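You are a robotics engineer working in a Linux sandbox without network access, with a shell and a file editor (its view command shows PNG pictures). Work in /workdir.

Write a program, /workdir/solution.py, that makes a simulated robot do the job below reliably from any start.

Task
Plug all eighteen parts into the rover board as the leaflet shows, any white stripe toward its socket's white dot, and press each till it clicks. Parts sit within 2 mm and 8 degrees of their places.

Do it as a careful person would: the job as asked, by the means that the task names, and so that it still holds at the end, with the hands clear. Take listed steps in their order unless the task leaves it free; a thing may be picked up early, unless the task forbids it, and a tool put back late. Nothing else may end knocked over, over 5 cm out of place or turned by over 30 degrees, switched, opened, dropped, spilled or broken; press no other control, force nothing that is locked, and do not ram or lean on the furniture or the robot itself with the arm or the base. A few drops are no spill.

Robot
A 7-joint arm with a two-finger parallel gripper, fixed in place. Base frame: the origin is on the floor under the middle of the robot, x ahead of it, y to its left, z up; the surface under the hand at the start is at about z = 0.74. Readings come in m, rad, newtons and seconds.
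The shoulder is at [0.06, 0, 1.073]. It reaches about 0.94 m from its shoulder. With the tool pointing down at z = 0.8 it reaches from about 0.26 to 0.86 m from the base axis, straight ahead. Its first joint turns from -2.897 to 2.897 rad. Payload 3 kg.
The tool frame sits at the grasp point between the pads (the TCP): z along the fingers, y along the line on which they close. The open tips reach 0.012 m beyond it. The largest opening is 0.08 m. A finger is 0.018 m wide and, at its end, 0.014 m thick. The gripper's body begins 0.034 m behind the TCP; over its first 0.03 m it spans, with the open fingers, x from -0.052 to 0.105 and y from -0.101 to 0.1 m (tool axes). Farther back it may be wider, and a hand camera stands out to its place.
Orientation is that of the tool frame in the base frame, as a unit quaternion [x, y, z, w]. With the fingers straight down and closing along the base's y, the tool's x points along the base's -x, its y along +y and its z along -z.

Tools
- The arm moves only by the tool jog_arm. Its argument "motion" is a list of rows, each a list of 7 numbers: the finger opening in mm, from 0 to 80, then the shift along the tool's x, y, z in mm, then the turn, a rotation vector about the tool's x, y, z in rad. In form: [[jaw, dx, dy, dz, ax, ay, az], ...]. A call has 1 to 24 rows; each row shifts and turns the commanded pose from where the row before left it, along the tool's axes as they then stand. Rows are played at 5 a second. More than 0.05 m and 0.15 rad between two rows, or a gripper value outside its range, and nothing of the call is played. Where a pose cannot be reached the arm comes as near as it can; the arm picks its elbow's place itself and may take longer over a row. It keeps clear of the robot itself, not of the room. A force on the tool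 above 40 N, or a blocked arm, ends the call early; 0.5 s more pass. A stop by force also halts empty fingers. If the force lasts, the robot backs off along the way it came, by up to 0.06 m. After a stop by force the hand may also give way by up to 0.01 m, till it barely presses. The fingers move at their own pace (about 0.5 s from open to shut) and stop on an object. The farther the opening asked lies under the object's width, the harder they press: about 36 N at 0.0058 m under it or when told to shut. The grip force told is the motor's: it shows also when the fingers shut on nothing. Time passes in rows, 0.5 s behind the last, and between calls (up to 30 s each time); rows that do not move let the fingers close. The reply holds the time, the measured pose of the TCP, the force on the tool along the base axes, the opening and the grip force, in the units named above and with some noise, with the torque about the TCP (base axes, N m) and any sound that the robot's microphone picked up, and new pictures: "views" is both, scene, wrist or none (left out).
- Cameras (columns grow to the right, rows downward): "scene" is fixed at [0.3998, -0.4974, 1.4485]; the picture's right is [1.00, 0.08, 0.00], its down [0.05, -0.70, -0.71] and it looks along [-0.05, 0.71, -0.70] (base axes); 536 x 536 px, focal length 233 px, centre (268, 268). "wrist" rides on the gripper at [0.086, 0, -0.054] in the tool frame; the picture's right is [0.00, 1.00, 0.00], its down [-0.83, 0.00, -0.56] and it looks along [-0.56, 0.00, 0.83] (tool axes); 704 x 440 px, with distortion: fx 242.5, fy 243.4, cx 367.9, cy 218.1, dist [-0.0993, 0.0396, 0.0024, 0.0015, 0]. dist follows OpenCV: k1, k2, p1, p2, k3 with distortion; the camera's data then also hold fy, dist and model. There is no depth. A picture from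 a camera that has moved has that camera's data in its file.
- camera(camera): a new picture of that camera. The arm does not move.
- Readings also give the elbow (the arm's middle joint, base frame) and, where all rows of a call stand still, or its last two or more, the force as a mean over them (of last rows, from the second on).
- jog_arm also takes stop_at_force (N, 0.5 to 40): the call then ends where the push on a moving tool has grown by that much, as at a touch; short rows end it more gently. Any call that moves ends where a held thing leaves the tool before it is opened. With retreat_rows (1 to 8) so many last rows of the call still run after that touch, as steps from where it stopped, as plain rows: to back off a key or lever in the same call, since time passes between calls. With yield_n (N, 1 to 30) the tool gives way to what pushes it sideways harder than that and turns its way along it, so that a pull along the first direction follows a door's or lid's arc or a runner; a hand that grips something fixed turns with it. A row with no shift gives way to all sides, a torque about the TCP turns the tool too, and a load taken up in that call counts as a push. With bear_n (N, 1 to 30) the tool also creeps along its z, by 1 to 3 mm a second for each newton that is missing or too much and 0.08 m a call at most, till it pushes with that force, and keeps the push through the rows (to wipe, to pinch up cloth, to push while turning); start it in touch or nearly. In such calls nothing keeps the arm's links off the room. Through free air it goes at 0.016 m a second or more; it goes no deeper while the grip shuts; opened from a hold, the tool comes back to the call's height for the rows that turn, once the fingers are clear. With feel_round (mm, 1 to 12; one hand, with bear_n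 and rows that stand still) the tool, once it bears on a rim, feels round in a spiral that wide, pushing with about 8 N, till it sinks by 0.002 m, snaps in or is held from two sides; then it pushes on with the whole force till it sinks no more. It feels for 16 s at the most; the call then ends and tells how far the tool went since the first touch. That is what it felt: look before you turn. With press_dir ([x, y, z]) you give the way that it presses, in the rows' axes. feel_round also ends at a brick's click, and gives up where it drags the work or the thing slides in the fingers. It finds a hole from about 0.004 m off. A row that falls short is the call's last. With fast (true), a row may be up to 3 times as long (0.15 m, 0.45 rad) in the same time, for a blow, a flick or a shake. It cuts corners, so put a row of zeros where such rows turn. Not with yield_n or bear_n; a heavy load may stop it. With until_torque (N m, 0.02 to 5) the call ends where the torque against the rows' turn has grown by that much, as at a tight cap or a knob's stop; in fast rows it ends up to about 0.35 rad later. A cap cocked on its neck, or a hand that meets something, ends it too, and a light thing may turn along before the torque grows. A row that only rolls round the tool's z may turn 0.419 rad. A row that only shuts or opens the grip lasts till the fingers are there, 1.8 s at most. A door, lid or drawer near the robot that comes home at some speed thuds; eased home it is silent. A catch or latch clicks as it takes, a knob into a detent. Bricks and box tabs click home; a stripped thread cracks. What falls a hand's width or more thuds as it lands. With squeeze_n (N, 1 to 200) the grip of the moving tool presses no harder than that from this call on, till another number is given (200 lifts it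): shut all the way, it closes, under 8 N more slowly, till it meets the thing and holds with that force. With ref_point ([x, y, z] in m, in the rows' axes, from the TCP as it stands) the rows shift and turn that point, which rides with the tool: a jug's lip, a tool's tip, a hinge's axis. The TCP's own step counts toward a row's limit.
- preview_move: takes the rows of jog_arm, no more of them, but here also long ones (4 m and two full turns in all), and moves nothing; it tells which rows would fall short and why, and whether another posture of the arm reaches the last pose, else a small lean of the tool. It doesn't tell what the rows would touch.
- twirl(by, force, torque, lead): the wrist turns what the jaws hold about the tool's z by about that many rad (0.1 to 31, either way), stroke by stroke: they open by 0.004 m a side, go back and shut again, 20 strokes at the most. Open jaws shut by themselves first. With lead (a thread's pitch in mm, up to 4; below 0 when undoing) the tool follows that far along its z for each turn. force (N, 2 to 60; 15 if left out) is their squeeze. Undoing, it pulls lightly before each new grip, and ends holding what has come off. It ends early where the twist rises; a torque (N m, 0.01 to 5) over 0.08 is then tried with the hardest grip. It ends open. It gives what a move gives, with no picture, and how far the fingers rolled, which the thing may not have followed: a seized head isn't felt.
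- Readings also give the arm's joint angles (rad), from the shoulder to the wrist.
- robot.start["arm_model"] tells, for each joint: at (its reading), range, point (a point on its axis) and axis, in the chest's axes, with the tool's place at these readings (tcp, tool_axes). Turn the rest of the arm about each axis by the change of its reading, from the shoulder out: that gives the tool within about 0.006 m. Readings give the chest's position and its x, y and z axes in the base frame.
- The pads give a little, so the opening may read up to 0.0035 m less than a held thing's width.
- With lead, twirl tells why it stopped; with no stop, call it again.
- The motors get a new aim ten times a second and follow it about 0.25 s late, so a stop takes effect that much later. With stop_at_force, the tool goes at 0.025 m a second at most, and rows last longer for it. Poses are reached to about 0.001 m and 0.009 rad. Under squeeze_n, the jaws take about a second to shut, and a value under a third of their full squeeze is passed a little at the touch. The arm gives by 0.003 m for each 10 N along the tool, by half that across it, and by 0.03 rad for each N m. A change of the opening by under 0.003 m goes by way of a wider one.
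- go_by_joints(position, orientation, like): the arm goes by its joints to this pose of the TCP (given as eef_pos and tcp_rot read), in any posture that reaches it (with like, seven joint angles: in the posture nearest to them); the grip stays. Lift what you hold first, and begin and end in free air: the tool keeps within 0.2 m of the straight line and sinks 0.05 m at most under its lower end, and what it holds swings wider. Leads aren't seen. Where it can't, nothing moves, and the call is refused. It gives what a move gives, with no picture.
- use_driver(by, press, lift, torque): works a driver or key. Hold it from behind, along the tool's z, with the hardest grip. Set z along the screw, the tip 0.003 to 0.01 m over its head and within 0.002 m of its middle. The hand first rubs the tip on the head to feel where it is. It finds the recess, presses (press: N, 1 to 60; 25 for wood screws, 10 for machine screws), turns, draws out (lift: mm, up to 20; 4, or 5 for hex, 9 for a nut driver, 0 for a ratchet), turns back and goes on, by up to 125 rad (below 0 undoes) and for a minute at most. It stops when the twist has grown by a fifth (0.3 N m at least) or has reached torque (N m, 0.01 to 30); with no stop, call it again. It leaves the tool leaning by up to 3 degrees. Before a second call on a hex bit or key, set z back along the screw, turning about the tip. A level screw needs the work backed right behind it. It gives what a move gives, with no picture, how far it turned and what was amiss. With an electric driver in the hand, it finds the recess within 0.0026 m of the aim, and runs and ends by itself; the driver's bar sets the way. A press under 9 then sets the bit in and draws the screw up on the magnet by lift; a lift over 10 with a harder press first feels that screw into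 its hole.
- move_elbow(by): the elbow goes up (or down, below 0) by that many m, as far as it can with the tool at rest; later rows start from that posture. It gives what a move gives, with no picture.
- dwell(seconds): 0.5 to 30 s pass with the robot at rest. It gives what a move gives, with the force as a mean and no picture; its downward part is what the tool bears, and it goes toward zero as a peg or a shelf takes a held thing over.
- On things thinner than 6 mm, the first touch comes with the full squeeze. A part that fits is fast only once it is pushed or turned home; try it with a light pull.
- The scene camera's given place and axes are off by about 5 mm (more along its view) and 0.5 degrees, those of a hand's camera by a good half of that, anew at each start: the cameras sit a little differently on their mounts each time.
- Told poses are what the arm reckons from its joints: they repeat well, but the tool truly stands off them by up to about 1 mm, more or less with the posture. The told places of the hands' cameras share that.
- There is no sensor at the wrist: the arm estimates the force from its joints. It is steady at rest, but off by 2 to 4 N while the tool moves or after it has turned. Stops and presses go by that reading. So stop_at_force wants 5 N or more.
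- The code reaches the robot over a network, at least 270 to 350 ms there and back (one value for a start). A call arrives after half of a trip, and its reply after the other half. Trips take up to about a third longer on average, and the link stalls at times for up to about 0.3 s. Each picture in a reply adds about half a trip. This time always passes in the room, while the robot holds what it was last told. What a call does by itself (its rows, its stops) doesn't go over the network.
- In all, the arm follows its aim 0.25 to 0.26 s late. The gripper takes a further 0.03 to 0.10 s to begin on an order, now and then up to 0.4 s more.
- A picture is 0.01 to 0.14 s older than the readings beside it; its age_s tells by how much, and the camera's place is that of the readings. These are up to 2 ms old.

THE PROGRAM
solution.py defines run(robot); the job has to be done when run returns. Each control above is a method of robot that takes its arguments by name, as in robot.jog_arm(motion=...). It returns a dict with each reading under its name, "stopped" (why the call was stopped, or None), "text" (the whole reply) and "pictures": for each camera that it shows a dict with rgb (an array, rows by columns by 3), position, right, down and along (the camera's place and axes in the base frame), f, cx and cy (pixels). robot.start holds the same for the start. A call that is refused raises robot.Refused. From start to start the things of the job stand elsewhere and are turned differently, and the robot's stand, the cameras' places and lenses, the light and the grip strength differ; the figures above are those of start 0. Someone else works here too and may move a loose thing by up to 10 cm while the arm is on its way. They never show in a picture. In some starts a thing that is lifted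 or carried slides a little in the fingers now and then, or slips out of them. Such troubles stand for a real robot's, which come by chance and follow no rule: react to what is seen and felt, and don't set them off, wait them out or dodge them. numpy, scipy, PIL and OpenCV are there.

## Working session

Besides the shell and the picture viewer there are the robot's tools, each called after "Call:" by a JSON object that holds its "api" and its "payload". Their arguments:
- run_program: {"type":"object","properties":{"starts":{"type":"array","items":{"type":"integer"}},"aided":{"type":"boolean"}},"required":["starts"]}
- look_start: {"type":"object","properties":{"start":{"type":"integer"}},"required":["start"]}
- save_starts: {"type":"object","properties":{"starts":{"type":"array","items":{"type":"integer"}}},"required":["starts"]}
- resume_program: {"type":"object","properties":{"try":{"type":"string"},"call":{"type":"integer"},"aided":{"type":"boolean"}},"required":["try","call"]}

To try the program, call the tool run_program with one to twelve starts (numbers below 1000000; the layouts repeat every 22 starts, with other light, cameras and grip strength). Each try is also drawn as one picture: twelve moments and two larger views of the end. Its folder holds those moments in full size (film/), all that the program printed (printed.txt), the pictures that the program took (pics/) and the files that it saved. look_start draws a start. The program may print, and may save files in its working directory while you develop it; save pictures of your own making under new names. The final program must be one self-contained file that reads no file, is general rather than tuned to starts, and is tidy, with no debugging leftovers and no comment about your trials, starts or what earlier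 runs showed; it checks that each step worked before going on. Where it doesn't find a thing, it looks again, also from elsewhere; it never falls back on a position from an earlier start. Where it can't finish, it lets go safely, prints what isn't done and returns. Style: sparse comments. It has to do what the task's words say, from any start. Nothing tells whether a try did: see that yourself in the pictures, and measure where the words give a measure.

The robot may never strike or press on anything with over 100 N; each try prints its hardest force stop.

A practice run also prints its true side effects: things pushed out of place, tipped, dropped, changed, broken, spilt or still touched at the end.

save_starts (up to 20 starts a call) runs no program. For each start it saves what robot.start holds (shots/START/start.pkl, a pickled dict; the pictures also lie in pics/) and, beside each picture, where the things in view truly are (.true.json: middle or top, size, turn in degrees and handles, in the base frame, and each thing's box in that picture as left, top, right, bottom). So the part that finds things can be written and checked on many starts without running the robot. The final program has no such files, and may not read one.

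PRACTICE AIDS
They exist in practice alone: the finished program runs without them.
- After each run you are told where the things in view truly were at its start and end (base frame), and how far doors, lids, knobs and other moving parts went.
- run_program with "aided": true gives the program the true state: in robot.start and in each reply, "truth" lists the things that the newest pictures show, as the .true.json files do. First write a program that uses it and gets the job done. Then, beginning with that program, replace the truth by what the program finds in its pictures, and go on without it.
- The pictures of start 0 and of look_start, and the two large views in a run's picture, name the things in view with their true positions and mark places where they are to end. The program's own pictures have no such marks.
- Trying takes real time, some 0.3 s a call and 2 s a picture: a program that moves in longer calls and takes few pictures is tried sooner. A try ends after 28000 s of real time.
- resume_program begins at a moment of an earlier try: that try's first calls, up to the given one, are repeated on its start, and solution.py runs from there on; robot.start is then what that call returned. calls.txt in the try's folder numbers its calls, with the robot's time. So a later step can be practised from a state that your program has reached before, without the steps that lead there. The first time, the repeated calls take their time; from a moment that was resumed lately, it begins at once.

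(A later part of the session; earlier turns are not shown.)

```bash
cd /workdir && ls runs/029_start35/film runs/029_start35/log | head -30; sed -n 45,60p runs/029_start35/calls.txt | cut -c1-260; cat dev/trace.py; cat dev/build.py
```

```text
runs/029_start35/film:
00_0s.png
01_57s.png
02_149s.png
03_236s.png
04_371s.png
05_566s.png
06_875s.png
07_1080s.png
08_1332s.png
09_1638s.png
10_2020s.png
11_2377s.png

runs/029_start35/log:
0001.pkl
0003.pkl
0005.pkl
0007.pkl
0009.pkl
0011.pkl
0013.pkl
0015.pkl
0016.pkl
0017.pkl
0018.pkl
0019.pkl
0020.pkl
0021.pkl
0022.pkl
45 161.3 s jog_arm
46 162.7 s jog_arm
47 164.2 s jog_arm
48 165.6 s jog_arm
49 167.0 s jog_arm
50 168.4 s jog_arm
51 169.9 s jog_arm
52 171.3 s jog_arm
53 172.7 s jog_arm
54 174.2 s jog_arm
55 175.4 s jog_arm
56 177.5 s jog_arm
57 182.1 s jog_arm
58 186.9 s jog_arm
59 192.8 s jog_arm
60 195.8 s jog_arm
# ---- dev tracer
import pickle,time,os,sys,traceback
np.set_printoptions(precision=1,suppress=True,linewidth=200)
NAME={v:k for k,v in KINDS.items()}; LOG=[]; J=[]; T0=time.time(); _IO=np.linalg.inv(OPPONENT)
_out=open('trace.txt','w'); _print=print
def print(*a,**k):
    _print(*a,file=_out,flush=True)
    if not str(a[0]).startswith(('[','final')): _print(*a)
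def say(*a):
    arm=J[0].arm; print('[%d %ds r%d]'%(CALLS[0],arm.reading['time'],time.time()-T0),*a,flush=True)
CALLS=[0]; os.makedirs('log',exist_ok=True)
def d6(T): return untwist(T)*[1,1,1,57.3,57.3,57.3]
def wrap(cls,name,before=None,after=None):
    f=getattr(cls,name)
    def g(self,*a,**k):
        c=before(self,*a,**k) if before else None
        r=f(self,*a,**k)
        if after: after(self,r,c,*a,**k)
        return r
    setattr(cls,name,g)
def overlay(shape,T,q,half=24,k=2):
    c=Crop(q,T[:3,3],half,.3); rgb=np.clip(c.image@_IO.T*110/255,0,1)**.7*255; im=cv2.resize(rgb.astype(np.uint8)[...,::-1],None,fx=k,fy=k,interpolation=cv2.INTER_CUBIC)
    f=shape.shade[shape.render(c.inverse@T,c.focal*k,c.size*k)]; e=np.zeros(f.shape,bool); e[1:]|=f[1:]!=f[:-1]; e[:,1:]|=f[:,1:]!=f[:,:-1]
    im[e]=(im[e]*0.55+np.array([0,255,255])*0.45).astype(np.uint8); return im
def snap(tag,kind,T,pics):
    os.makedirs('ov',exist_ok=True); cv2.imwrite('ov/%04d_%s.jpg'%(CALLS[0],tag),np.hstack([overlay(kind.shape,T,q) for q in pics]))
def fl(T): b=J[0].bench; return np.r_[b.flat(T[:3,3]),T[2,3]-TABLE]
def truth(p):
    ts=[t for t in J[0].arm.reading.get('truth',[]) if t['name'].replace(' module','')==NAME[p.kind]]
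    if not ts: return ''
    t=min(ts,key=lambda t:norm(np.array(t['centre'])*1000-p.at)); return 'truth d%s tilt %d'%((np.array(t['centre'])*1000-p.at)@J[0].bench.board[:3,:3],t['tilt'])
def dp(p): return '%s %s tilt %.0f fit %.2f'%(NAME[p.kind],fl(p.T).round(),p.tilt/DEG,p.fit)
def _note(s,r,c,reading):
    if J:
        CALLS[0]+=1
        if CALLS[0]==1700: raise RuntimeError('too long')
        if 'wrist' in reading['pictures']:
            o=dict(reading,call=CALLS[0],pictures={'wrist':dict(reading['pictures']['wrist'],rgb=cv2.imencode('.png',reading['pictures']['wrist']['rgb'])[1])}); s.picture.call=CALLS[0]
            os.makedirs('log',exist_ok=True); pickle.dump(o,open('log/%04d.pkl'%CALLS[0],'wb'))
        extra=[l for l in reading['text'].split('\n') if 'heard' in l and 'snap' not in l or 'reach' in l or 'left' in l]
        if reading['stopped'] or extra: say('   !',(reading['stopped'] or '')[:60],[e[:150] for e in extra],fl(s.T) if J[0].bench else '',s.force,np.array(reading['joint angles']))
        TR.append((s.T[2,3],s.force.copy(),'snap' in reading['text'],s.T[:3,3].copy()))
TR=[]
wrap(Arm,'note',after=_note)
def _cf(s,r,c,stops):
    CALLS[0]+=1
    if not r: say('   preview no')
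wrap(Arm,'can_follow',after=_cf)
def state(s):
    b=s.bench; pickle.dump(dict({k:getattr(b,k) for k in ('board','holder','front','side','leaflet','clutter')},mount=s.arm.lens.mount,gain=s.arm.lens.gain,loose=[(NAME[p.kind],p.T) for p in b.loose],seated=[k.label for k in b.seated]),open('log/state_%04d.pk'%CALLS[0],'wb'))
wrap(Job,'__init__',after=lambda s,r,c,robot:J.append(s))
wrap(Job,'calibrate',after=lambda s,r,c:say('calibrated',len(r),s.bench.board[:3,3],d6(s.arm.lens.mount)))
wrap(Job,'survey',after=lambda s,r,c,*a,**k:say('survey',len(s.bench.loose),'holder',fl(s.bench.holder).round() if s.bench.holder is not None else None,s.bench.front[0],s.bench.side[0],s.bench.leaflet[0],'; '.join(dp(p) for p in s.bench.loose if p.tilt>.15 or p.fit<.45),'MISSING',collections.Counter(k.kind for k in SOCKETS if k not in s.bench.seated)-collections.Counter(NAME[p.kind] for p in s.bench.loose)))
wrap(Job,'fill',before=lambda s,k:(state(s),say('====',k.label)))
def _ins(s,r,c,spot):
    say(' inspect',fl(pose(p=spot)).round(),dp(r)+' '+truth(r) if r else 'NOTHING',len(s.bench.loose))
    if r: snap('see',r.kind,r.T,r.pictures)
wrap(Job,'inspect',after=_ins)
def _ch(s,m,c,part,socket,aside):
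    Tp,Tg=m.start@m.grip.G,m.goal@m.grip.G; d=np.degrees
    say(' plan %s c%.1f ax%s slant %.0f pick %.0f%s goal %.0f%s lv%d hold %.2f -> %s tilt %.0f'%('PLUG' if m.final else 'move' if type(m.grip) is Grips else 'pinch',m.cost,'xy'[int(abs(m.grip.G[1,1])>.5)],d(m.grip.slant),d(angle(Tp[:3,2],-EZ)),'c' if Tp[2,0]<-.05 else '',d(angle(Tg[:3,2],-EZ)),'c' if Tg[2,0]<-.05 else '',m.grip.level,type(m.grip)(m.grip.kind,m.grip.G[None],0,0,0,0).hold()[0][0],fl(m.goal).round(),d(angle(m.goal[:3,2],EZ))),'levelled' if m.start is not part.T else '')
wrap(Job,'choose',after=_ch)
wrap(Job,'pick',after=lambda s,r,c,p,m,d:say(' picked','w %.1f/%.1f'%(s.arm.opening,m.grip.width)) if r else (say(' DOUBT'),snap('doubt',p.kind,p.T,[s.arm.picture])))
def _mh(s,r,c,*a):
    say(' hold fit',np.r_[s.held[:3,3]-c[:3,3],rotvec(s.held@inv(c))*57.3],'w %.1f'%s.arm.opening,truth(Part(s.part.kind,s.arm.T@s.held))); snap('hold',s.part.kind,s.arm.T@s.held,[s.arm.picture])
wrap(Job,'measure_hold',before=lambda s,*a:s.held.copy(),after=_mh)
def _pr(s,r,c,goal):
    t=TR[c:]; f0=t[min(2,len(t)-1)][1]
    say(' press',r,' '.join('%.1f/%.0f%s'%(z-goal[2,3],f[2]-f0[2],'*' if sn else '') for z,f,sn,_ in t[2:]),'xy',((s.arm.T[:3,3]-goal[:3,3])@goal[:3,:3])[:2])
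wrap(Job,'press',before=lambda s,g:len(TR),after=_pr)
wrap(Job,'let_go',before=lambda s:say(' let go',' '.join('%.1f/%.0f'%(z-TABLE,f[2]) for z,f,_,_ in TR[-5:])) if s.held is None or abs(fl(s.arm.T@s.held)[:2]).max()>110 else 0)
def _is(s,r,c,k,pics):
    e=d6(inv(s.bench.seat(k))@POL[0])
    if not r or len(pics)==1 or norm(e[:3])>1.6 or norm(e[3:])>5: say(' seated',k.label,r,len(pics),e,truth(Part(KINDS[k.kind],s.bench.seat(k))))
    if not r: snap('seat',KINDS[k.kind],POL[0],pics)
POL=[0]; _polish=polish
def polish(*a,**k): POL[0]=_polish(*a,**k); return POL[0]
def _hr(s,r,c,q,spot):
    if r: say(' holder rise',r)
wrap(Bench,'holder_rise',after=_hr)
wrap(Arm,'go_by_joints',before=lambda s,T:say(' GO BY JOINTS',s.reading['joint angles']))
wrap(Job,'put_away',before=lambda s:say(' PUT AWAY'))
def _end(s):
    import resource; say('end rss',resource.getrusage(0).ru_maxrss//1024,'cpu',round(time.process_time()))
    if s.bench:
        state(s); print('final',' | '.join('%s %s'%(k.label,truth(Part(KINDS[k.kind],s.bench.seat(k)))[7:]) for k in SOCKETS))
wrap(Job,'withdraw',before=_end)
_work=Job.work
def work(s):
    try: _work(s)
    except Exception: print(traceback.format_exc()); raise
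Job.work=work
wrap(Job,'is_seated',after=_is)
import glob,sys
txt='\n\n'.join(open(f).read() for f in sorted(glob.glob('/workdir/src/*.py')))
for extra in sys.argv[1:]: txt+='\n\n'+open(extra).read()
open('/workdir/solution.py','w').write(txt)
print(len(txt.split('\n')),'lines')
```

```bash
cd /workdir && head -40 runs/029_start35/trace.txt | cut -c1-220; cat dev/v.py; cat src/70_plan.py
```

```text
[15 46s r114] calibrated 8 [677.8  14.2 761.5] [ 1.7  1.  -7.1  0.1  0.1  0. ]
[30 89s r608] survey 18 holder [  -3. -185.    7.] [   5. -294.] [-384. -120.] [-17.5 151.1] regulator [ 157. -102.    9.] tilt 124 fit 0.58; brown fuse [-139. -106.    3.] tilt 88 fit 0.97; motor driver [ -36. -106.    
[30 89s r608] ==== 7.5 A
[33 130s r644]  inspect [-139. -106.    3.] brown fuse [-139. -106.    2.] tilt 90 fit 1.09  18
[34 130s r682]  plan pinch c19.1 axx slant 90 pick 0 goal 1 lv1 hold 0.26 -> [ 233. -134.   10.] tilt 90 
[43 155s r691]  picked w 23.2/24.3
[54 174s r705]  let go 20.0/2 19.9/3 19.8/4 19.8/3 19.8/2
[55 175s r706]    ! stopped in row 1: the force on the tool passed its limit at  [] [ 233.  -133.6   19.3] [-0.3  0.2  2.6] [-1.1  0.6  0.6  2.4 -0.9  0.4 -2.1]
[60 195s r720]  inspect [ 233. -134.    9.] brown fuse [ 235. -134.    9.] tilt 90 fit 1.06  18
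[61 195s r722]  plan PLUG c5.8 axx slant 35 pick 55 goal 35c lv1 hold 0.14 -> [65. 61. 33.] tilt 0 
[72 223s r733]  picked w 17.8/18.4
[74 230s r738]  hold fit [ 2.4 -0.7  1.  -0.1 -0.   0.1] w 17.8 
[90 254s r749]  press True 8.2/0 6.5/2 5.5/3 5.2/4 4.6/5 3.7/7 3.4/8 3.2/9 2.6/9 2.4/10 0.1/8* -0.0/4 -0.0/1 xy [0.5 0.2]
[92 257s r751]  seated 7.5 A True 1 [-0.3 -0.6  0.6  5.6  0.5  0.3] 
[92 257s r751] ==== 10 A
[95 270s r764]  inspect [164. -66.   9.] red fuse [164. -66.   9.] tilt 1 fit 1.07  17
[96 270s r766]  plan PLUG c0.4 axy slant 0 pick 1 goal 0 lv1 hold 0.74 -> [105.  61.  33.] tilt 0 
[105 294s r773]  picked w 5.2/5.0
[106 299s r777]  hold fit [ 0.4  0.   0.2 -0.   0.   0. ] w 5.2 
[124 326s r790]  press False 7.6/0 6.0/1 5.2/3 4.3/5 4.2/7 2.8/8 2.1/7 1.4/8 0.4/8 -0.2/8 -1.5/9 -2.2/9 -2.5/9 -2.5/3 -2.5/1 xy [0.2 0.8]
[126 331s r794]  hold fit [-0.9 -0.2 -0.4  0.  -0.  -0. ] w 5.0 
[148 363s r808]  press False 8.0/0 5.7/0 4.5/0 3.2/0 1.6/1 0.7/0 -0.7/2 -0.8/4 -1.0/6 -1.0/8 -1.2/9 -1.3/11 -1.3/11 -1.3/14 -1.3/15 -1.4/17 -1.4/6 -1.3/5 -0.6/2 xy [-0.9  1.9]
[150 367s r812]  hold fit [-2.8 -0.1 -1.2  0.   0.  -0. ] w 5.0 
[171 398s r829]  press False 7.5/0 6.1/-1 5.1/-1 2.8/-0 2.0/0 0.6/1 0.3/3 0.1/5 0.0/9 0.0/8 -0.1/10 -1.7/10 -1.7/11 -1.9/12 -2.9/13 -2.9/6 -2.9/4 -2.9/1 xy [-1.9  0.5]
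[173 402s r832]  hold fit [-1.8 -0.2 -0.8  0.   0.  -0. ] w 5.0 
[196 436s r851]  press False 7.4/0 6.1/-1 4.8/-2 3.2/-1 1.6/-1 1.3/0 1.1/4 0.9/8 0.9/8 0.9/9 0.8/11 0.8/12 0.8/12 0.7/14 0.7/15 0.5/17 0.9/8 1.1/5 1.2/3 1.1/1 xy [-1.3 -0.6]
[198 440s r855]  hold fit [-0.4 -0.4 -0.2  0.   0.  -0. ] w 5.0 
[221 474s r874]  press False 7.8/0 6.2/1 4.9/0 3.4/-1 1.9/1 1.8/3 1.6/5 1.5/8 1.4/10 1.4/11 1.4/13 1.3/15 1.3/17 1.3/17 1.3/18 1.2/20 1.2/22 1.2/10 1.3/4 1.4/2 xy [-0.3  1.9]
[223 478s r877]  hold fit [ 0.2 -0.   0.1  0.   0.  -0. ] w 5.0 
[245 510s r896]  press False 7.7/0 6.3/0 5.0/0 3.2/1 1.9/1 1.6/3 1.6/7 1.6/8 1.6/8 1.5/10 1.2/12 1.1/14 1.1/15 1.1/15 1.1/17 1.0/19 1.3/9 1.6/5 1.8/2 xy [-0.5  1.6]
[247 514s r900]  hold fit [-0.3  0.  -0.1 -0.   0.  -0. ] w 5.0 
[270 548s r919]  press False 8.0/0 5.9/0 5.0/-1 3.5/-1 2.2/-1 1.2/-0 0.6/1 0.4/4 0.2/5 -0.5/6 -0.9/8 -1.6/7 -1.8/8 -1.8/11 -1.8/13 -1.8/14 -1.8/15 -1.8/17 -1.8/8 -1.8/2 xy [-1.5 -0. ]
10 A: it does not go in
[274 553s r922]  PUT AWAY
[284 573s r943]  let go 20.4/0 20.4/-0 19.3/-0 18.1/-1 17.1/-0
[290 593s r984]  inspect [170.  32.   6.] red fuse [176.  30.  10.] tilt 0 fit 1.05  17
[291 593s r986]  plan PLUG c0.0 axx slant 0 pick 0 goal 0 lv1 hold 0.76 -> [105.  61.  33.] tilt 0 
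[301 622s r994]  picked w 18.4/18.4
[302 625s r998]  hold fit [ 0.1 -0.8  0.  -0.   0.1  0.1] w 18.4 
[318 649s r1011]  press True 7.2/0 6.2/1 5.8/1 4.8/3 4.5/4 3.6/5 3.3/7 2.8/10 0.7/8* 0.7/8 -0.4/8 -0.4/3 -0.4/1 xy [-0.3 -0.5]
from load import *
run=sys.argv[1]; ims=[]
have=sorted(int(f[-8:-4]) for f in glob.glob(f'/workdir/runs/{run}/log/0*.pkl')+glob.glob(f'/workdir/runs/{run}/log/1*.pkl'))
for c in sys.argv[2:]:
    c=min(have,key=lambda h:abs(h-int(c)-.1))
    o=pickle.load(open(f'/workdir/runs/{run}/log/{c:04d}.pkl','rb'))
    im=cv2.imdecode(o['pictures']['wrist']['rgb'],1)[...,::-1].copy()
    im=(np.clip(im/np.percentile(im,98),0,1)**.7*255).astype(np.uint8)
    cv2.putText(im,str(c),(5,20),0,.7,(0,255,255),2); ims.append(im)
cv2.imwrite('/tmp/v.jpg',grid(ims,2))
# ---------------------------------------------------------------- planning grips and moves

TIP = 12.2


def skin(section, half_width, spacing, taper=0.0):
    """Points on a solid with that outline in the tool's x-z plane, narrower by that share at its ends."""
    section = np.array(section, float)
    rim = np.concatenate([np.linspace(a, b, int(norm(b - a) / spacing) + 1, endpoint=False) for a, b in zip(section, np.roll(section, -1, 0))])
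    inside = [p for p in grid_points(section.min(0), section.max(0), 1.5 * spacing).reshape(-1, 2)
              if cv2.pointPolygonTest(section.astype(np.float32), tuple(p), False) > 0]
    ys = np.linspace(-half_width, half_width, int(2 * half_width / spacing) + 2)
    points = [(x, y, z) for y in ys for x, z in rim] + [(x, y, z) for y in ys[[0, -1]] for x, z in inside]
    return np.array([(x * (1 - taper * (y / half_width) ** 2), y, z) for x, y, z in points])


BODY = np.concatenate([skin([(-22, -34), (22, -34), (32, -45), (32, -110), (-32, -110), (-32, -45)], 101, 11, 0.35),
                       skin([(-32, -34), (-45, -34), (-52, -45.7), (-52, -110), (-32, -110)], 45, 11),
                       skin([(32, -55), (70, -55), (97, -49.5), (105, -61), (105, -85), (32, -115)], 28, 11),
                       [(r * np.cos(a), r * np.sin(a), z) for z, r in ((-120, 48), (-140, 55), (-165, 62), (-200, 70), (-260, 70))
                        for a in np.arange(24) * np.pi / 12]])
HULL = BODY[ConvexHull(BODY).vertices]
# a finger: x, z, the share of its thickness, and that thickness
FINGER = np.array([(x * (1 + (TIP - z) / 280), z, share, 14 + max(4 - z, 0) * 0.34) for z in (TIP, 8, 4, -1, -7, -14, -22, -32)
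                   for x in np.linspace(-9, 9, 5) for share in np.linspace(0, 1, 5) if z == TIP or abs(x) == 9 or share == 1])


class Space:
    """The room for the hand above the bench's height map."""

    def __init__(self, bench, without=None):
        self.bench, self.top = bench, bench.heights(without)
        self.frame = shifted(inv(bench.plane(0)), (*(0.5 - MAP[0]), 0))
        self.maps = np.array([cv2.dilate(self.top, disc(margin)) for margin in (1, 3, 5)])

    def over(self, P, level):
        """Heights of points (poses, xyz, points) in the map's frame over the map widened by 1, 3 or 5 mm."""
        rows, columns = self.top.shape
        cells = np.clip(P[:, 1], 0, rows - 1).astype(np.int32) * columns + np.clip(P[:, 0], 0, columns - 1).astype(np.int32)
        return P[:, 2] - self.maps.take(cells + np.reshape(level, (-1, 1)) * self.top.size)

    def placed(self, T, points):
        T = (self.frame @ T).astype(np.float32)
        return T[:, :3, :3] @ points.T.astype(np.float32) + T[:, :3, 3:]

    def finger_room(self, T, width, gap=0.0, level=0):
        """How far the fingers, from that width out to a gap on each side, could sink."""
        across = np.reshape(width, (-1, 1)) / 2 + FINGER[:, 2] * (FINGER[:, 3] + np.reshape(gap, (-1, 1)))
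        middle = self.placed(T, np.c_[FINGER[:, 0], 0 * FINGER[:, 0], FINGER[:, 1]])
        out = ((self.frame @ T)[:, :3, 1:2] * across[:, None]).astype(np.float32)
        return np.minimum(self.over(middle + out, level), self.over(middle - out, level)).min(1) - 0.7

    def body_room(self, T):
        return self.over(self.placed(T, BODY), 2).min(1) - 2.0

    def wall_gap(self, T):
        """How far the hand keeps from the wall at the table's side."""
        return 8 - self.bench.beyond(self.placed(T, HULL)[:, :2].transpose(0, 2, 1) + MAP[0])[1].max(1)

    def room(self, T, width, load=None):
        room = np.minimum(self.finger_room(T, width, 0, 2), self.body_room(T))
        return room if load is None else np.minimum(room, self.over(self.placed(T, load), 2).min(1))


class Grips:
    """Tool poses G in a part's frame, each with the width held, the gap at each finger and the margin kept."""

    def __init__(self, kind, G, width, gap, level, cost):
        self.kind, self.G, self.width, self.gap, self.level, self.cost = kind, G, width, gap, level, cost

    def __getitem__(self, chosen):
        return type(self)(self.kind, *(column[chosen] for column in (self.G, self.width, self.gap, self.level, self.cost)))

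    @property
    def slant(self):
        return np.arccos(np.clip(-self.G[..., 2, 2], -1, 1))

    def hold(self):
        """The share of the gripped faces that the pads cover, and how far off the part's axis they do."""
        lo, hi = self.kind.body
        a, f = (v.ravel() for v in np.meshgrid(np.linspace(-0.47, 0.47, 15), np.linspace(0.06, 0.94, 8)))
        side = abs(np.cross(self.G[:, :3, 1], EZ))
        length, bottom = side @ (hi - lo), abs(self.G[:, :2, 1]) @ self.kind.faces_from
        a, z = a * length[:, None], hi[2] + f * (bottom - hi[2])[:, None]
        P = (a[..., None] * side[:, None] + z[..., None] * EZ - self.G[:, None, :3, 3]) @ self.G[:, :3, :3]
        inside = ramp(abs(P[..., 0]), 9.3, 8.3) * ramp(P[..., 2], TIP + 0.3, TIP - 0.7) * (P[..., 2] > -8)
        return inside.mean(1) * np.maximum(length / 18, 1), abs(np.sum(a * inside, 1)) / (inside.sum(1) + 1e-6)

    def fitted(self, space, P, weight=1.0, opened=True, most_strain=1.0):
        """The grips that work with the part at P, each raised as far as it must be."""
        T = P @ self.G
        grips = self[(T[:, 2, 2] < -0.27) & (abs(T[:, 2, 1]) < 0.6) & (strain(T) < most_strain)]
        up = P[2, :3] - (grips.G[:, :3, 1] @ P[2, :3])[:, None] * grips.G[:, :3, 1]
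        lift = -space.finger_room(P @ grips.G, grips.width, grips.gap if opened else 2.6, grips.level)
        grips, lift, up = grips[lift < 11], lift[lift < 11], up[lift < 11]
        lift = np.maximum(np.maximum(lift, 0), -space.body_room(P @ grips.G))
        grips.G[:, :3, 3] += lift[:, None] * up / (up @ P[2, :3])[:, None]
        T = P @ grips.G
        grips.cost += weight * (angle(T[:, :3, 2], -EZ) / (45 * DEG)) ** 2 + 3 * T[:, 2, 1] ** 2 + 1.5 * strain(T) ** 2 + 0.06 * lift
        grips.cost += 1.5 * ramp(space.wall_gap(T), 20, 5)
        grips = grips[lift < 11]
        return grips[grips.hold()[0] > 0.1]

    def avoiding(self, part):
        """With a higher cost for grips like those that have failed on the part."""
        grips, T = self[np.arange(len(self.G))], part.T @ self.G
        for failed in part.failed_grips:
            grips.cost += (abs(T[:, :3, 1] @ failed[:3, 1]) > 0.9) * (1.5 + 2.5 * (T[:, :3, 2] @ failed[:3, 2] > 0.97))
        return grips

    def ranked(self, space, P):
        """With the quality of the hold counted in, the best first; they must still be free at P."""
        grips = self[space.finger_room(P @ self.G, self.width, self.gap, self.level) > -0.3]
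        share, off_axis = grips.hold()
        grips.cost += 4 * ramp(share, 0.5, 0.05) ** 2 + 0.15 * off_axis
        return grips[np.argsort(grips.cost)]


class Pinches(Grips):
    """Grips on whatever the jaws meet, good only for getting a part out of a tight place."""

    def hold(self):
        depth = TIP - ((self.kind.shape.points - self.G[:, None, :3, 3]) @ self.G[:, :3, 2:])[..., 0].min(1)
        return ramp(depth, 2, 10), 0 * depth


def all_pinches(part):
    points, rows = part.kind.shape.points @ part.T[:3, :3].T, []
    leans = list(itertools.product(np.arange(36) * 10 * DEG, (0, -0.45, 0.45)))
    if norm(part.at - SHOULDER) > 900:
        # at full stretch the hand reaches farthest pointing outward
        leans += itertools.product(np.arange(120) * 3 * DEG, (-0.6, -0.7, -0.8, -0.9))
    for heading, pitch in leans:
        R = pointing_down(heading, pitch)
        lo, hi = (points @ R).min(0), (points @ R).max(0)
        for side, level in ((0, 1), (0, 0), (-4, 0), (4, 0), (-8, 0), (8, 0)):
            at = part.at + R @ ((lo[0] + hi[0]) / 2 + side, (lo[1] + hi[1]) / 2, min(hi[2], lo[2] + 15) - TIP)
            rows.append((inv(part.T) @ pose(R, at), (hi - lo)[1], 2 + 1.6 * level, level, 5.7 + 0.25 * (hi - lo)[1] + 0.4 * abs(side) - 0.7 * level))
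    return Pinches(part.kind, *map(np.array, zip(*rows)))


@functools.cache
def all_grips(kind):
    rows, anchor = [], min(13.2 - kind.height / 2, kind.body[1][2]) * EZ
    for closing, slant, side, level in itertools.product((EY, -EY, EX, -EX), np.arange(-180, 180, 5), (0, -4.5, 4.5), (0, 1)):
        R = rot(closing * slant * DEG) @ np.c_[np.cross(closing, -EZ), closing, -EZ]
        rows.append((pose(R, anchor - R @ (side, 0, 9.3)), abs(closing) @ kind.size, 2.6 + 2.4 * level, level,
                     0.4 * abs(closing[int(kind.size[1] < 10)]) + 0.06 * abs(side) + 0.7 * (1 - level)))
    return Grips(kind, *map(np.array, zip(*rows)))


Move = collections.namedtuple("Move", "cost grip start goal final")


def resting_places(space, part, rng):
    """Poses in which to set a part down, drawn at random, each with a cost."""
    bench, kind = space.bench, part.kind
    xy, level = grid_points(*MAP, 1.0)[::3, ::3], space.top[::3, ::3]
    uneven = (cv2.dilate(space.top, disc(6)) - cv2.erode(space.top, disc(6)))[::3, ::3]
    inside = -np.max(bench.beyond(xy), 0)
    near_drop = (space.top - cv2.erode(space.top, np.ones((41, 41))))[::3, ::3] > 5
    on_board = abs(level - bench.board[2, 3]) < 1
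    firm = on_board | (level < HOLDER_TOP + 2)
    weight = np.where(near_drop, 3 + 9 * on_board, ~on_board) * (firm & (uneven < 0.3) & (inside > 26) & (abs(xy[..., 0] - 30) < 300))
    turned = [(0.0, EX, 90)] + [(0.0, EY, 90)] * int(kind.size[0] < 35 and kind.size[1] > 10)
    upright = [(0.0, EX, 0), (0.0, EX, 0), (0.6, EX, 5), (0.6, EY, 5)]
    lo, hi = kind.shape.lo.min(0), kind.shape.hi.max(0)
    outline = np.array(list(itertools.product(*np.linspace(lo, hi, 3).T)))
    for n, cell in enumerate(rng.choice(weight.size, 5000, p=weight.ravel() / weight.sum())):
        options = upright if kind.striped and (part.tilt < 40 * DEG or part.tilt < 135 * DEG and n % 3) else turned
        cost, axis, degrees = options[rng.integers(len(options))]
        R = rot(axis * degrees * DEG * rng.choice((-1, 1)))
        if n % 8 == 0 and (part.tilt > 20 * DEG or not kind.striped):
            cost, R = 1.0, part.T[:3, :3]
        R = bench.board[:3, :3] @ rot(EZ * np.pi / 2 * (rng.integers(4) + rng.integers(2) * rng.random())) @ R
        z = level.flat[cell]
        T = pose(R, bench.spot(xy.reshape(-1, 2)[cell], z - (kind.shape.points @ R[2]).min()))
        ground = space.placed(T[None], outline)
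        ground[:, 2] = z
        if space.over(ground, 1).min() > -0.3 and space.over(ground, 0).max() < 0.3:
            yield cost + 0.001 * norm(T[:3, 3] - part.at) + 0.6 * on_board.flat[cell] + 4.5 * ramp(inside.flat[cell], 75, 26), T


def tipped(kind, T):
    """Head down and leaning so far that, let go, the part drops flat as in T."""
    R = rot(unit(np.cross(EZ, T[:3, 2])) * 48 * DEG) @ T[:3, :3]
    return pose(R, T[:3, 3] + ((kind.shape.points @ T[2, :3]).min() - (kind.shape.points @ R[2]).min()) * EZ)


def pick_ups(space, part):
    """(pose, grips) for the part as it lies, and as jaws that close level will turn it."""
    grips = all_grips(part.kind).avoiding(part)
    ways = [(part.T, grips.fitted(space, part.T, 0.6))]
    for k in (0, 1):
        axis = part.T[:3, k]
        if 0.1 < abs(axis[2]) < 0.75:
            level = unit(axis * (1, 1, 0))
            start = pose(rot(unit(np.cross(axis, level)) * angle(axis, level)) @ part.T[:3, :3], part.at)
            some = grips[abs(grips.G[:, k, 1]) > 0.5]
            some.gap += np.maximum(abs(part.kind.shape.points @ (level @ part.T[:3, :3])).max() - some.width / 2, 0)
            some.cost += 0.5 + 6 * abs(axis[2])
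            ways.append((start, some.fitted(space, start, 0.6)))
    ways.append((part.T, all_pinches(part).avoiding(part).fitted(space, part.T)))
    return [(start, grips) for start, grips in ways if len(grips.G)]


def distinct(moves, count):
    kept = []
    for move in sorted(moves, key=lambda m: m.cost):
        if len(kept) < count and not any(m.goal is move.goal and norm(rotvec(inv(m.grip.G) @ move.grip.G)) < 0.15 for m in kept):
            kept.append(move)
    return kept


def plan_moves(space, part, socket, rng, aside=False):
    """Ways to take a part to its socket or else to a better place, the best first; or just aside."""
    kind, sources = part.kind, pick_ups(space, part)
    seats = [space.bench.seat(socket) @ turn for turn in (np.eye(4), HALF_TURN)[:2 - kind.striped]]

    def plugging(grips, seat):
        return grips[grips.slant < (27 if kind.striped else 62) * DEG].fitted(space, seat, 1.5, False)

    ways = [(plugging(grips, seat).ranked(space, start), start, seat) for start, grips in sources for seat in seats
            if type(grips) is Grips and (not kind.striped or part.tilt < 50 * DEG and norm(rotvec(inv(start) @ part.T)) < 20 * DEG)]
    direct = distinct([Move(g.cost[i], g[i], start, seat, True) for g, start, seat in ways for i in range(len(g.G))], 0 if aside else 8)
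    yield from (move for move in direct if move.cost < 6)

    at_seats = [plugging(all_grips(kind), seat) for seat in seats]

    def prospect(T):
        costs = np.concatenate([grips.fitted(space, T, 0.6).ranked(space, T).cost for grips in at_seats])
        return costs.min() if len(costs) else 12 + all_grips(kind)[::6].fitted(space, T).slant.min(initial=np.pi) / (6 * DEG)

    moves = []
    for n, (cost, T) in enumerate(resting_places(space, part, rng) if sources else ()):
        if aside and (norm(T[:3, 3] - part.at) < 70 or space.bench.is_on_board(T[:3, 3])):
            continue
        goal = tipped(kind, T) if kind.size[1] < 10 and part.tilt > 135 * DEG and abs(T[2, 2]) < 0.1 else T
        ways = [(grips.fitted(space, goal, 0.6, most_strain=0.6).ranked(space, start), start) for start, grips in sources
                if type(grips) is Grips or angle(T[2, :3], start[2, :3]) < 6 * DEG]
        ways = [(g.cost[0], g[0], start) for g, start in ways if len(g.G)]
        if ways:
            effort, grip, start = min(ways, key=lambda w: w[0])
            moves.append(Move(1 + cost + effort + prospect(T), grip, start, goal, False))
        if n > 900 or len(moves) > 400 or sum(m.cost < 12 for m in moves) > (10 if n > 200 else 50):
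            break
    yield from distinct(moves + [move for move in direct if move.cost >= 6], 25)
```

```bash
cd /workdir/dev && python3 v.py 029_start35 45 56 58 59 && grep -n "force" ../runs/029_start35/printed.txt | head; cat ../src/60_bench.py
```

```text
# ---------------------------------------------------------------- the bench

AREA = np.array([-440.0, -360.0]), np.array([440.0, 120.0])
MAP = np.array([-640.0, -560.0]), np.array([660.0, 380.0])
LEAFLET_WIDTH, LEAFLET_SLOPE = 420.0, 1.4
SURE = 0.34


def grid_points(lo, hi, step):
    return np.dstack(np.meshgrid(np.arange(lo[0], hi[0], step), np.arange(lo[1], hi[1], step)))


def paint(image, points, value=1, margin=0):
    """Raise the image to a value within the outline of points given in cells."""
    lo = np.maximum(np.floor(points.min(0)).astype(int) - margin - 1, 0)
    patch = image[lo[1]:max(int(points[:, 1].max()) + margin + 2, 0), lo[0]:max(int(points[:, 0].max()) + margin + 2, 0)]
    if patch.size:
        inside = np.zeros(patch.shape, np.uint8)
        cv2.fillConvexPoly(inside, cv2.convexHull(np.round(points - lo).astype(np.int32)), 1)
        patch[(cv2.dilate(inside, disc(margin)) > 0) & (patch < value)] = value


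def disc(radius):
    return cv2.getStructuringElement(cv2.MORPH_ELLIPSE, (2 * radius + 1,) * 2) if radius > 1 else np.ones((2 * radius + 1,) * 2, np.uint8)


def find_step(slopes, lo, step, outward, offsets, length, middles, strength):
    """The straight edge of that length, about square to `outward`, that is strongest in a field of colour slopes."""
    best = -np.inf, None
    along = np.arange(middles[0] - length / 2, middles[1] + length / 2, 4)
    offsets = np.arange(*offsets)
    for a in outward + np.arange(-20, 20.1, 0.5) * DEG:
        normal, tangent = np.array([np.cos(a), np.sin(a)]), np.array([np.sin(a), -np.cos(a)])
        cells = ((offsets[:, None, None] * normal + along[:, None] * tangent - lo) / step).astype(np.float32)
        sums = np.cumsum(cv2.remap(slopes @ normal.astype(np.float32), cells, None, cv2.INTER_LINEAR), 1)
        n = int(length / 4) - 1
        score = strength((sums[:, n:] - sums[:, :-n]) / n)
        i, j = np.unravel_index(np.argmax(score), score.shape)
        if score[i, j] > best[0]:
            best = score[i, j], (offsets[i] * normal + (along[j] + length / 2) * tangent, normal)
    return best[1]


class Bench:
    """What is known of the surroundings. Flat points are in the board's frame, heights above the floor."""

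    def __init__(self, board):
        self.board, self.holder, self.loose, self.seated = board, None, [], {}
        self.front, self.side, self.leaflet = (AREA[0], -EY[:2]), (AREA[0], -EX[:2]), None
        self.clutter, self.fixed, self.disturbed = np.zeros((0, 2)), None, False

    def flat(self, points):
        return apply(inv(self.board), points)[..., :2]

    def spot(self, xy, z):
        return np.r_[apply(self.board, [*xy, 0])[:2], z]

    def plane(self, z):
        return shifted(self.board, (z - self.board[2, 3]) * EZ)

    def seat(self, socket):
        return self.board @ pose(p=socket.at + (SEAT + KINDS[socket.kind].height / 2) * EZ)

    def beyond(self, xy):
        """How far points are beyond the table's front edge, its side edge and the foot of what stands behind the board."""
        front, side = ((xy - point) @ normal for point, normal in (self.front, self.side))
        if self.leaflet is None:
            return front, side, xy[..., 1] - MOUNTING[0][1][1]
        point, normal = self.leaflet
        past_end = np.maximum(abs((xy - point) @ (normal[1], -normal[0])) - LEAFLET_WIDTH / 2 - 15, 0)
        return front, side, np.maximum((xy - point) @ normal - 5 * past_end, xy[..., 1] - AREA[1][1] + past_end.clip(0, 8) * 10 - 80)

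    def plates(self):
        return ([apply(self.board, corners(*b)) for b in (PCB, *MOUNTING)]
                + ([] if self.holder is None else [apply(self.holder, corners(*HOLDER))]))

    def hollows(self):
        """The sockets and the holder's pockets."""
        return ([apply(self.board, corners(lo, (*hi[:2], RIM))) for s in SOCKETS for lo, hi in s.boxes]
                + [apply(self.holder, at + corners((-x / 2, -y / 2, 0), (x / 2, y / 2, RIM))) for at, (x, y) in POCKETS if self.holder is not None])

    def heights(self, without=None):
        """The top of everything, in cells of 1 mm."""
        if self.fixed is None:
            xy = grid_points(*MAP, 1.0)
            front, side, behind = self.beyond(xy)
            top = np.where(front > 5, -200, np.where(xy[..., 0] > AREA[1][0] + 25, 90, 0))
            self.fixed = TABLE + np.where(side > 9, 900, np.where(behind > 0, np.maximum(top, 4 + LEAFLET_SLOPE * behind), top)).astype(np.float32)
            for points in self.plates() + self.hollows():
                paint(self.fixed, self.flat(points) - MAP[0], points[:, 2].max())
            clutter = np.zeros(self.fixed.shape, np.float32)
            clutter[tuple((self.clutter - MAP[0]).astype(int).T[::-1])] = TABLE + 28
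            self.fixed = np.maximum(self.fixed, cv2.dilate(clutter, disc(4)))
        top = self.fixed.copy()
        for part in self.loose + list(self.seated.values()):
            if part is not without:
                for lo, hi in part.kind.boxes:
                    points = apply(part.T, corners(lo, hi))
                    paint(top, self.flat(points) - MAP[0], points[:, 2].max())
        return top

    def find_edges(self, pictures):
        lo, hi, step, total, weight = AREA[0] - 60, AREA[1] + 100, 2.0, 0, 1e-9
        for picture in pictures:
            rgb, valid, distance = plan_view(picture, self.plane(TABLE), lo, hi, step)
            tone = blur(tones(rgb @ OPPONENT.T / np.float32(np.median(rgb[valid]) + 10)), 0.8) * np.float32((1, 3, 3))
            w = (cv2.erode(valid.astype(np.uint8), disc(4)) * (200 / distance) ** 6).astype(np.float32)[..., None, None]
            total += w * np.stack([cv2.Sobel(tone, -1, *d, scale=1 / 8) for d in ((1, 0), (0, 1))], -1).clip(-0.1, 0.1)
            weight += w
        slopes = total / weight
        self.front = find_step(slopes, lo, step, -np.pi / 2, (265, 400), 600, (-5, 5), norm)
        self.side = find_step(slopes, lo, step, np.pi, (300, 480), 300, (-120, -110), lambda s: -s[..., 0])
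        self.leaflet = find_step(slopes, lo, step, np.pi / 2, (92, 190), LEAFLET_WIDTH, (-150, 150), lambda s: s[..., 0])
        self.fixed = None

    def find_holder(self, pictures):
        step, total, weight = 2.0, 0, 1e-9
        for picture in pictures:
            rgb, valid, distance = plan_view(picture, self.plane(HOLDER_TOP + 5), *AREA, step)
            light = np.log(rgb.mean(2) + 10)
            w = valid * (200 / distance) ** 6
            total, weight = total + w * ramp(cv2.morphologyEx(light, cv2.MORPH_BLACKHAT, disc(6)), 0.2, 0.7), weight + w
        dark = blur((total / weight * (abs(grid_points(*AREA, step)) > -PCB[0][:2]).any(2)).astype(np.float32), 1)
        best = -1, None
        for heading in np.r_[-20:20:0.5, 160:200:0.5] * DEG:
            R, pattern = rot(EZ * heading), np.zeros((141, 261), np.float32)
            for at, (x, y) in POCKETS:
                outline = (at + [(-x / 2, -y / 2, 0), (x / 2, -y / 2, 0), (x / 2, y / 2, 0), (-x / 2, y / 2, 0)]) @ R[:2].T / step + (130, 70)
                cv2.polylines(pattern, [np.round(outline * 16).astype(np.int32)], True, 1, 1, 8, 4)
            _, score, _, at = cv2.minMaxLoc(cv2.filter2D(dark, -1, (pattern - blur(pattern, 4)) / pattern.sum(), borderType=cv2.BORDER_CONSTANT))
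            if score > best[0]:
                best = score, self.plane(HOLDER_TOP) @ pose(R, (*(AREA[0] + step * np.array(at)), 0))
        if best[0] > 0.05:
            self.fit_holder(pictures, best[1])

    def fit_holder(self, pictures, T):
        pairs = [(shape, Crop(q, apply(T, at), max(size) / 2 + 8, 0.8)) for shape, (at, size) in zip(POCKET_SHAPES, POCKETS)
                 for q in nearest(pictures, apply(T, at), 1) if norm(q.T[:3, 3] - apply(T, at)) < 260]
        if len(pairs) > 2:
            self.holder, self.fixed = refine(pairs, T, T, (3, 3, 0.02, 1e-4, 1e-4, 0.02))[0], None

    def is_on_holder(self, spot, margin=0):
        return self.holder is not None and (abs(apply(inv(self.holder), spot))[:2] < np.add(HOLDER[1][:2], margin)).all()

    def is_on_board(self, spot):
        return (self.flat(spot) > PCB[0][:2]).all() and (self.flat(spot) < PCB[1][:2]).all()

    def holder_rise(self, picture, spot):
        """How far the holder's pockets round a spot are seen to be lifted."""
        rises, cost = np.arange(0, 10.1, 2), np.zeros(6)
        for shape, (at, size) in zip(POCKET_SHAPES, POCKETS):
            middle = apply(self.holder, at + RIM * EZ)
            from_above = unit(picture.T[:3, 3] - middle)[2] > 0.25
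            if norm(middle - spot) < 125 and from_above and picture.shows(middle + corners((-8, -8, -4), (8, 8, 4))).mean() > 0.7:
                crop = Crop(picture, middle, max(size) / 2 + 14, 0.8)
                cost += [misfit(shape, shifted(self.holder, rise * EZ), [crop]) for rise in rises]
        return rises[np.argmin(cost)]

    def strangeness(self, picture, lo, hi, step, level):
        """Where a picture shows something that isn't part of the bench, laid on the plane z = level."""
        rgb, valid, _ = plan_view(picture, self.plane(level), lo, hi, step)
        eye = picture.T[:3, 3]

        def covered(solids, margin):
            mask = np.zeros(valid.shape, np.uint8)
            for points in solids:
                seen = eye + (points - eye) * ((eye[2] - level) / np.maximum(eye[2] - points[:, 2:], 10))
                paint(mask, (self.flat(seen) - lo) / step, 1, margin)
            return mask > 0

        under = self.flat(eye) + (grid_points(lo, hi, step) - self.flat(eye)) * (eye[2] - TABLE) / (eye[2] - level)
        board = covered(self.plates()[:1], 1)
        valid &= board | (np.max(self.beyond(under), 0) < -2)
        valid &= ~covered([apply(p.T, corners(*b)) for p in self.seated.values() for b in p.kind.boxes], 2)
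        if not valid.any():
            return np.zeros(valid.shape, np.float32), valid
        tone = tones(blur(rgb, 0.7) @ OPPONENT.T / np.float32(np.median(rgb[valid]) + 10))
        light, vivid, green = tone[..., 0], ramp(norm(tone[..., 1:]), 0.08, 0.16), greenness(blur(rgb, 0.7))
        open_ground = ~covered(self.hollows(), 1)
        dark = ramp(cv2.morphologyEx(light, cv2.MORPH_BLACKHAT, np.ones((int(30 / step),) * 2)), 0.4, 0.75) * open_ground
        strange = np.maximum(vivid, dark)
        if board.any():
            bright = light - cv2.medianBlur(np.uint8(np.clip(40 * light + 128, 0, 255)), 2 * int(20 / step) + 1) / 40 + 3.2
            unlike = np.maximum((1 - green) * np.maximum(vivid, ramp(bright, 0.2, 0) * open_ground), green * vivid * ramp(bright, 0.35, 0.6) * open_ground)
            strange = np.where(board, unlike, strange)
        return strange.astype(np.float32), valid

    def blobs(self, pictures, lo, hi):
        """Spots where something lies, the clearest first, and the cells under things too big to be parts."""
        step, level, total, weight = 1.5, TABLE + 13, 0, 1e-9
        xy = grid_points(lo, hi, step)
        z = np.full(xy.shape[:2], TABLE, np.float32)
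        for points in self.plates():
            paint(z, (self.flat(points) - lo) / step, points[:, 2].max())
        z += 11
        for picture in pictures:
            strange, valid = self.strangeness(picture, lo - 30, hi + 30, step, level)
            eye, height = self.flat(picture.T[:3, 3]), picture.T[2, 3]
            cells = ((eye + (xy - eye) * ((height - level) / (height - z))[..., None] - lo + 30) / step).astype(np.float32)
            w = cv2.remap(valid.astype(np.float32), cells, None, cv2.INTER_LINEAR) * (200 / np.hypot(norm(xy - eye), height - z)) ** 6
            total, weight = total + w * cv2.remap(strange, cells, None, cv2.INTER_LINEAR), weight + w
        strange = np.where(weight > 1e-3, total / weight, 0).astype(np.float32)
        big = cv2.dilate(cv2.morphologyEx(np.uint8(strange > 0.5), cv2.MORPH_OPEN, np.ones((int(36 / step),) * 2)), disc(2)) > 0
        for line in ((1, int(66 / step)), (int(66 / step), 1)):
            strange -= cv2.morphologyEx(strange, cv2.MORPH_OPEN, np.ones(line), borderValue=0)
        mass = blur(strange * (cv2.dilate(np.uint8(big), disc(3)) == 0), 5 / step)
        peaks = np.argwhere((mass > 0.15) & (mass >= cv2.dilate(mass, disc(int(16 / step)))))
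        return [self.spot(xy[i, j], z[i, j]) for i, j in sorted(peaks, key=lambda p: -mass[tuple(p)])], xy[big]

    def update(self, pictures, centre=None, radius=0.0):
        """Bring the loose parts up to date, everywhere or round a spot; there the nearest one is recognised afresh."""
        lo, hi = AREA if centre is None else (self.flat(centre) - radius - 20, self.flat(centre) + radius + 20)
        spots, clutter = self.blobs(pictures, lo, hi)
        if centre is None:
            self.clutter, self.fixed = clutter, None
        else:
            spots = [centre] + [s for s in spots if 14 < norm((s - centre)[:2]) < radius]
        for part in list(self.loose):
            views = [Evidence(q, part.at) for q in nearest(pictures, part.at, 3)] if centre is None or norm(part.at - centre) < radius else []
            if len(views) > 1 and (Part(part.kind, part.T, views).fit < SURE - 0.1 or centre is not None and norm(part.at - centre) < 12):
                self.loose.remove(part)
        for spot in spots:
            chosen, known = nearest(pictures, spot, 4), self.loose + list(self.seated.values())
            if len(chosen) > 1 and not any(p.covers(spot, 5) for p in known):
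                part = recognise(chosen, spot, KINDS.values(), 14)
                if part and part.fit > SURE and not any(p.covers(part.at, 2) for p in known):
                    part.pictures = chosen
                    self.loose.append(part)


def nearest(pictures, spot, count):
    """The pictures that show a spot best, from different sides."""
    box = spot + corners((-12, -12, -8), (12, 12, 8))
    left = [q for q in pictures if q.shows(box).mean() > 0.7 and angle(spot - q.T[:3, 3], q.T[:3, 2]) < 1.0]
    chosen = []
    while left and len(chosen) < count:
        q = min(left, key=lambda q: norm(q.T[:3, 3] - spot) * (1 + sum(ramp(angle(q.T[:3, 3] - spot, c.T[:3, 3] - spot), 0.5, 0) for c in chosen)))
        chosen.append(q)
        left.remove(q)
    return chosen
```

View /tmp/v.jpg

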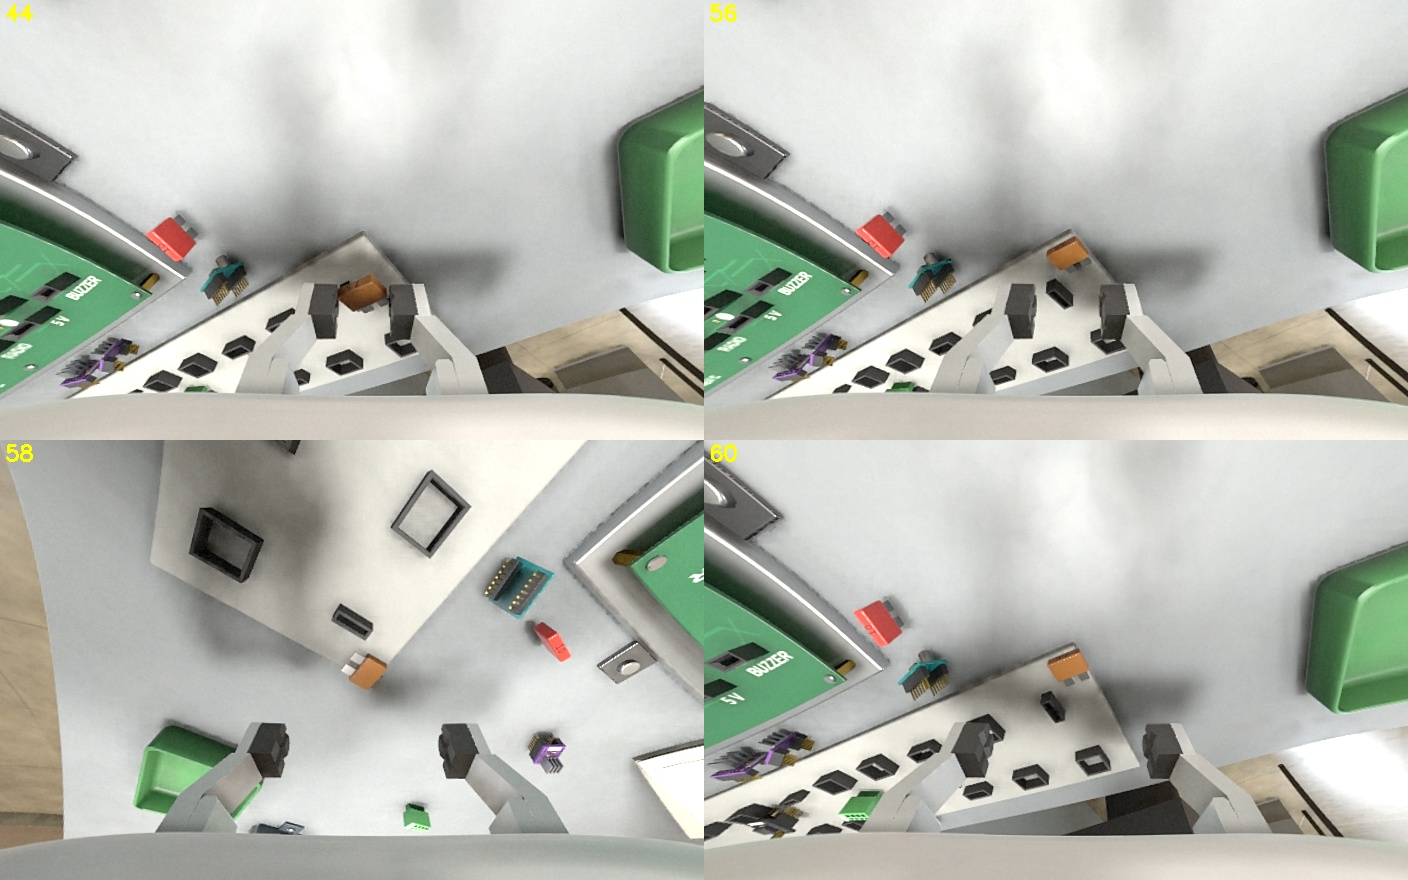

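```bash
cd /workdir && grep -n -B4 -A2 "passed its limit" runs/028_start29/trace.txt runs/028_start29/printed.txt 2>/dev/null | cut -c1-250; grep -l "passed its limit" runs/02[5-9]*/trace.txt runs/02[5-9]*/printed.txt 2>/dev/null; cat src/20_models.py | head -60
```

```text
runs/028_start29/printed.txt-98-[484 1192s r1528]  inspect [ -61. -104.    8.] motor driver [ -61. -104.    8.] tilt 90 fit 0.54  9
runs/028_start29/printed.txt-99-[485 1192s r1573]  plan move c8.9 axx slant 90 pick 1 goal 0 lv1 hold 0.42 -> [101. -71.  30.] tilt 90 
runs/028_start29/printed.txt-100-[493 1227s r1579]  picked w 20.0/20.6
runs/028_start29/printed.txt-101-[494 1231s r1583]  hold fit [ 0.1  0.2 -0.1 -0.  -0.1  0. ] w 20.0 
runs/028_start29/printed.txt:102:[502 1243s r1587]    ! stopped in row 2: the force on the tool passed its limit at  [] [102.2 -71.3  41.8] [-2.2 -1.2  7.7] [ 1.1  0.8 -0.4  1.8  0.4  0.6 -1.8]
runs/028_start29/printed.txt-103-[506 1256s r1621]  inspect [101. -71.  29.] motor driver [101. -71.  30.] tilt 91 fit 0.61  9
runs/028_start29/printed.txt-104-[507 1256s r1637]  plan move c5.4 axx slant 50 pick 41c goal 50 lv1 hold 0.25 -> [173.  31.  12.] tilt 0 
runs/029_start35/trace.txt
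runs/025_start10/printed.txt
runs/025_start9/printed.txt
runs/028_start29/printed.txt
TABLE = 740.0
BOARD_TOP = 761.6
SOCKET_TOP = 7.3
SEAT = 2.0


class Socket:
    """A place on the board: x runs along the rows, away from the white dots, and y toward the leaflet."""

    def __init__(self, label, kind, step, x, y, length, width, row=0.0, dot=None):
        self.label, self.kind, self.step, self.at = label, kind, step, np.array([x, y, 0.0])
        self.dot = None if dot is None else self.at - dot * EX
        solids = [s for k in {-row, row} for s in frame("black", x, y + k, length, width, 1.03, 0, SOCKET_TOP)]
        self.boxes = [(np.array([x - length / 2, y + k - width / 2, 0]), np.array([x + length / 2, y + k + width / 2, SOCKET_TOP]))
                      for k in {-row, row}]
        self.shape = Shape(solids + ([] if dot is None else [prism("white", x - dot, y, 2.9, 0, 0.1)]))
        self.half = length / 2 + 12


SOCKETS = (
    [Socket(f"MOTOR {i + 1}", "terminal plug", 2, 42 * i - 105, 51, 23, 10.4, 0, 17.0) for i in range(4)]
    + [Socket("7.5 A", "brown fuse", 2, 65, 60.8, 18.5, 6.1), Socket("10 A", "red fuse", 2, 105, 60.8, 18.5, 6.1),
       Socket("15 A", "blue fuse", 2, 85, 34, 18.5, 6.1)]
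    + [Socket(f"DRIVE {i + 1}", "motor driver", 3, 42 * i - 105, 0, 22.6, 6.2, 6.33, 16.5) for i in range(4)]
    + [Socket(f"K{i + 1}", "relay", 3, 65 + 40 * i, 0, 19.2, 6.1, 5.5, 15.4) for i in range(2)]
    + [Socket("MCU", "controller", 4, -91, -50, 42.2, 6.2, 7.6, 27.0), Socket("GYRO", "gyro", 4, -32, -50, 22.6, 6.2, 6.33, 16.5),
       Socket("RADIO", "radio", 4, 17, -50, 22.6, 6.2, 6.33, 20.0), Socket("5 V", "regulator", 4, 65, -50, 22.6, 6.2, 6.33, 17.0),
       Socket("BUZZER", "buzzer", 4, 105, -50, 14.2, 6.2)])
PCB = np.array([-133.0, -81.5, -1.6]), np.array([127.0, 75.5, 0.0])
MOUNTING = [((-141, -89.5, -21), (135, 83.5, -13.4)), ((-166, -15, -21), (160, 9, -11))]
HOLDER = (-245, -62, -7), (245, 62, 0)
HOLDER_TOP, RIM = 747.0, 8.0
POCKETS = [(np.array([54.0 * (i % 9 - 4), 30.5 if i < 9 else -30.5, 0]), size) for i, size in enumerate([
    (22.6, 18.9), (23, 10.4), (19.2, 17.1), (18.5, 6.1), (22.6, 18.9), (22.6, 18.9), (23, 10.4), (22.6, 18.9), (6.1, 18.5),
    (23, 10.4), (14.2, 6.2), (22.6, 18.9), (17.1, 19.2), (21.4, 42.2), (18.5, 6.1), (23, 10.4), (22.6, 18.9), (18.9, 22.6)])]
POCKET_SHAPES = [Shape(frame("black", *at[:2], *size, 1.03, 0, SOCKET_TOP)) for at, size in POCKETS]


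class Kind:
    """A type of part: pins toward -z, white stripe toward -x, origin at half its height.

    The solid tagged "key" is the one to grip. The parts without a stripe also don't stand on their pins.
    """

    def __init__(self, solids, colour, striped=True):
        self.height = max(s[3] for s in solids)
        self.shape, self.colour, self.striped = Shape(solids, (0, 0, self.height / 2)), colour, striped
        lo, hi = self.shape.lo, self.shape.hi
        self.size = hi.max(0) - lo.min(0)
        held = self.shape.tags.index("key")
        self.body = lo[held], hi[held]
        self.faces_from = [max(lo[(hi[:, k] > hi[held, k] - 1) & (lo[:, 2] <= lo[held, 2]), 2].min(), 8 - self.height / 2) for k in (0, 1)]
        self.boxes = [(lo[lo[:, 2] == z].min(0), hi[lo[:, 2] == z].max(0)) for z in np.unique(lo[:, 2])]


# colours: lightness against the surroundings, its spread, saturation, hue in degrees
PLAIN = {"black": (-0.9, 0.35, 0, 0), "metal": (-0.1, 0.6, 0, 0), "white": (0.65, 0.3, 0, 0), "gold": (-0.25, 0.55, 0.3, 68)}


def pins(count, row, height):
```

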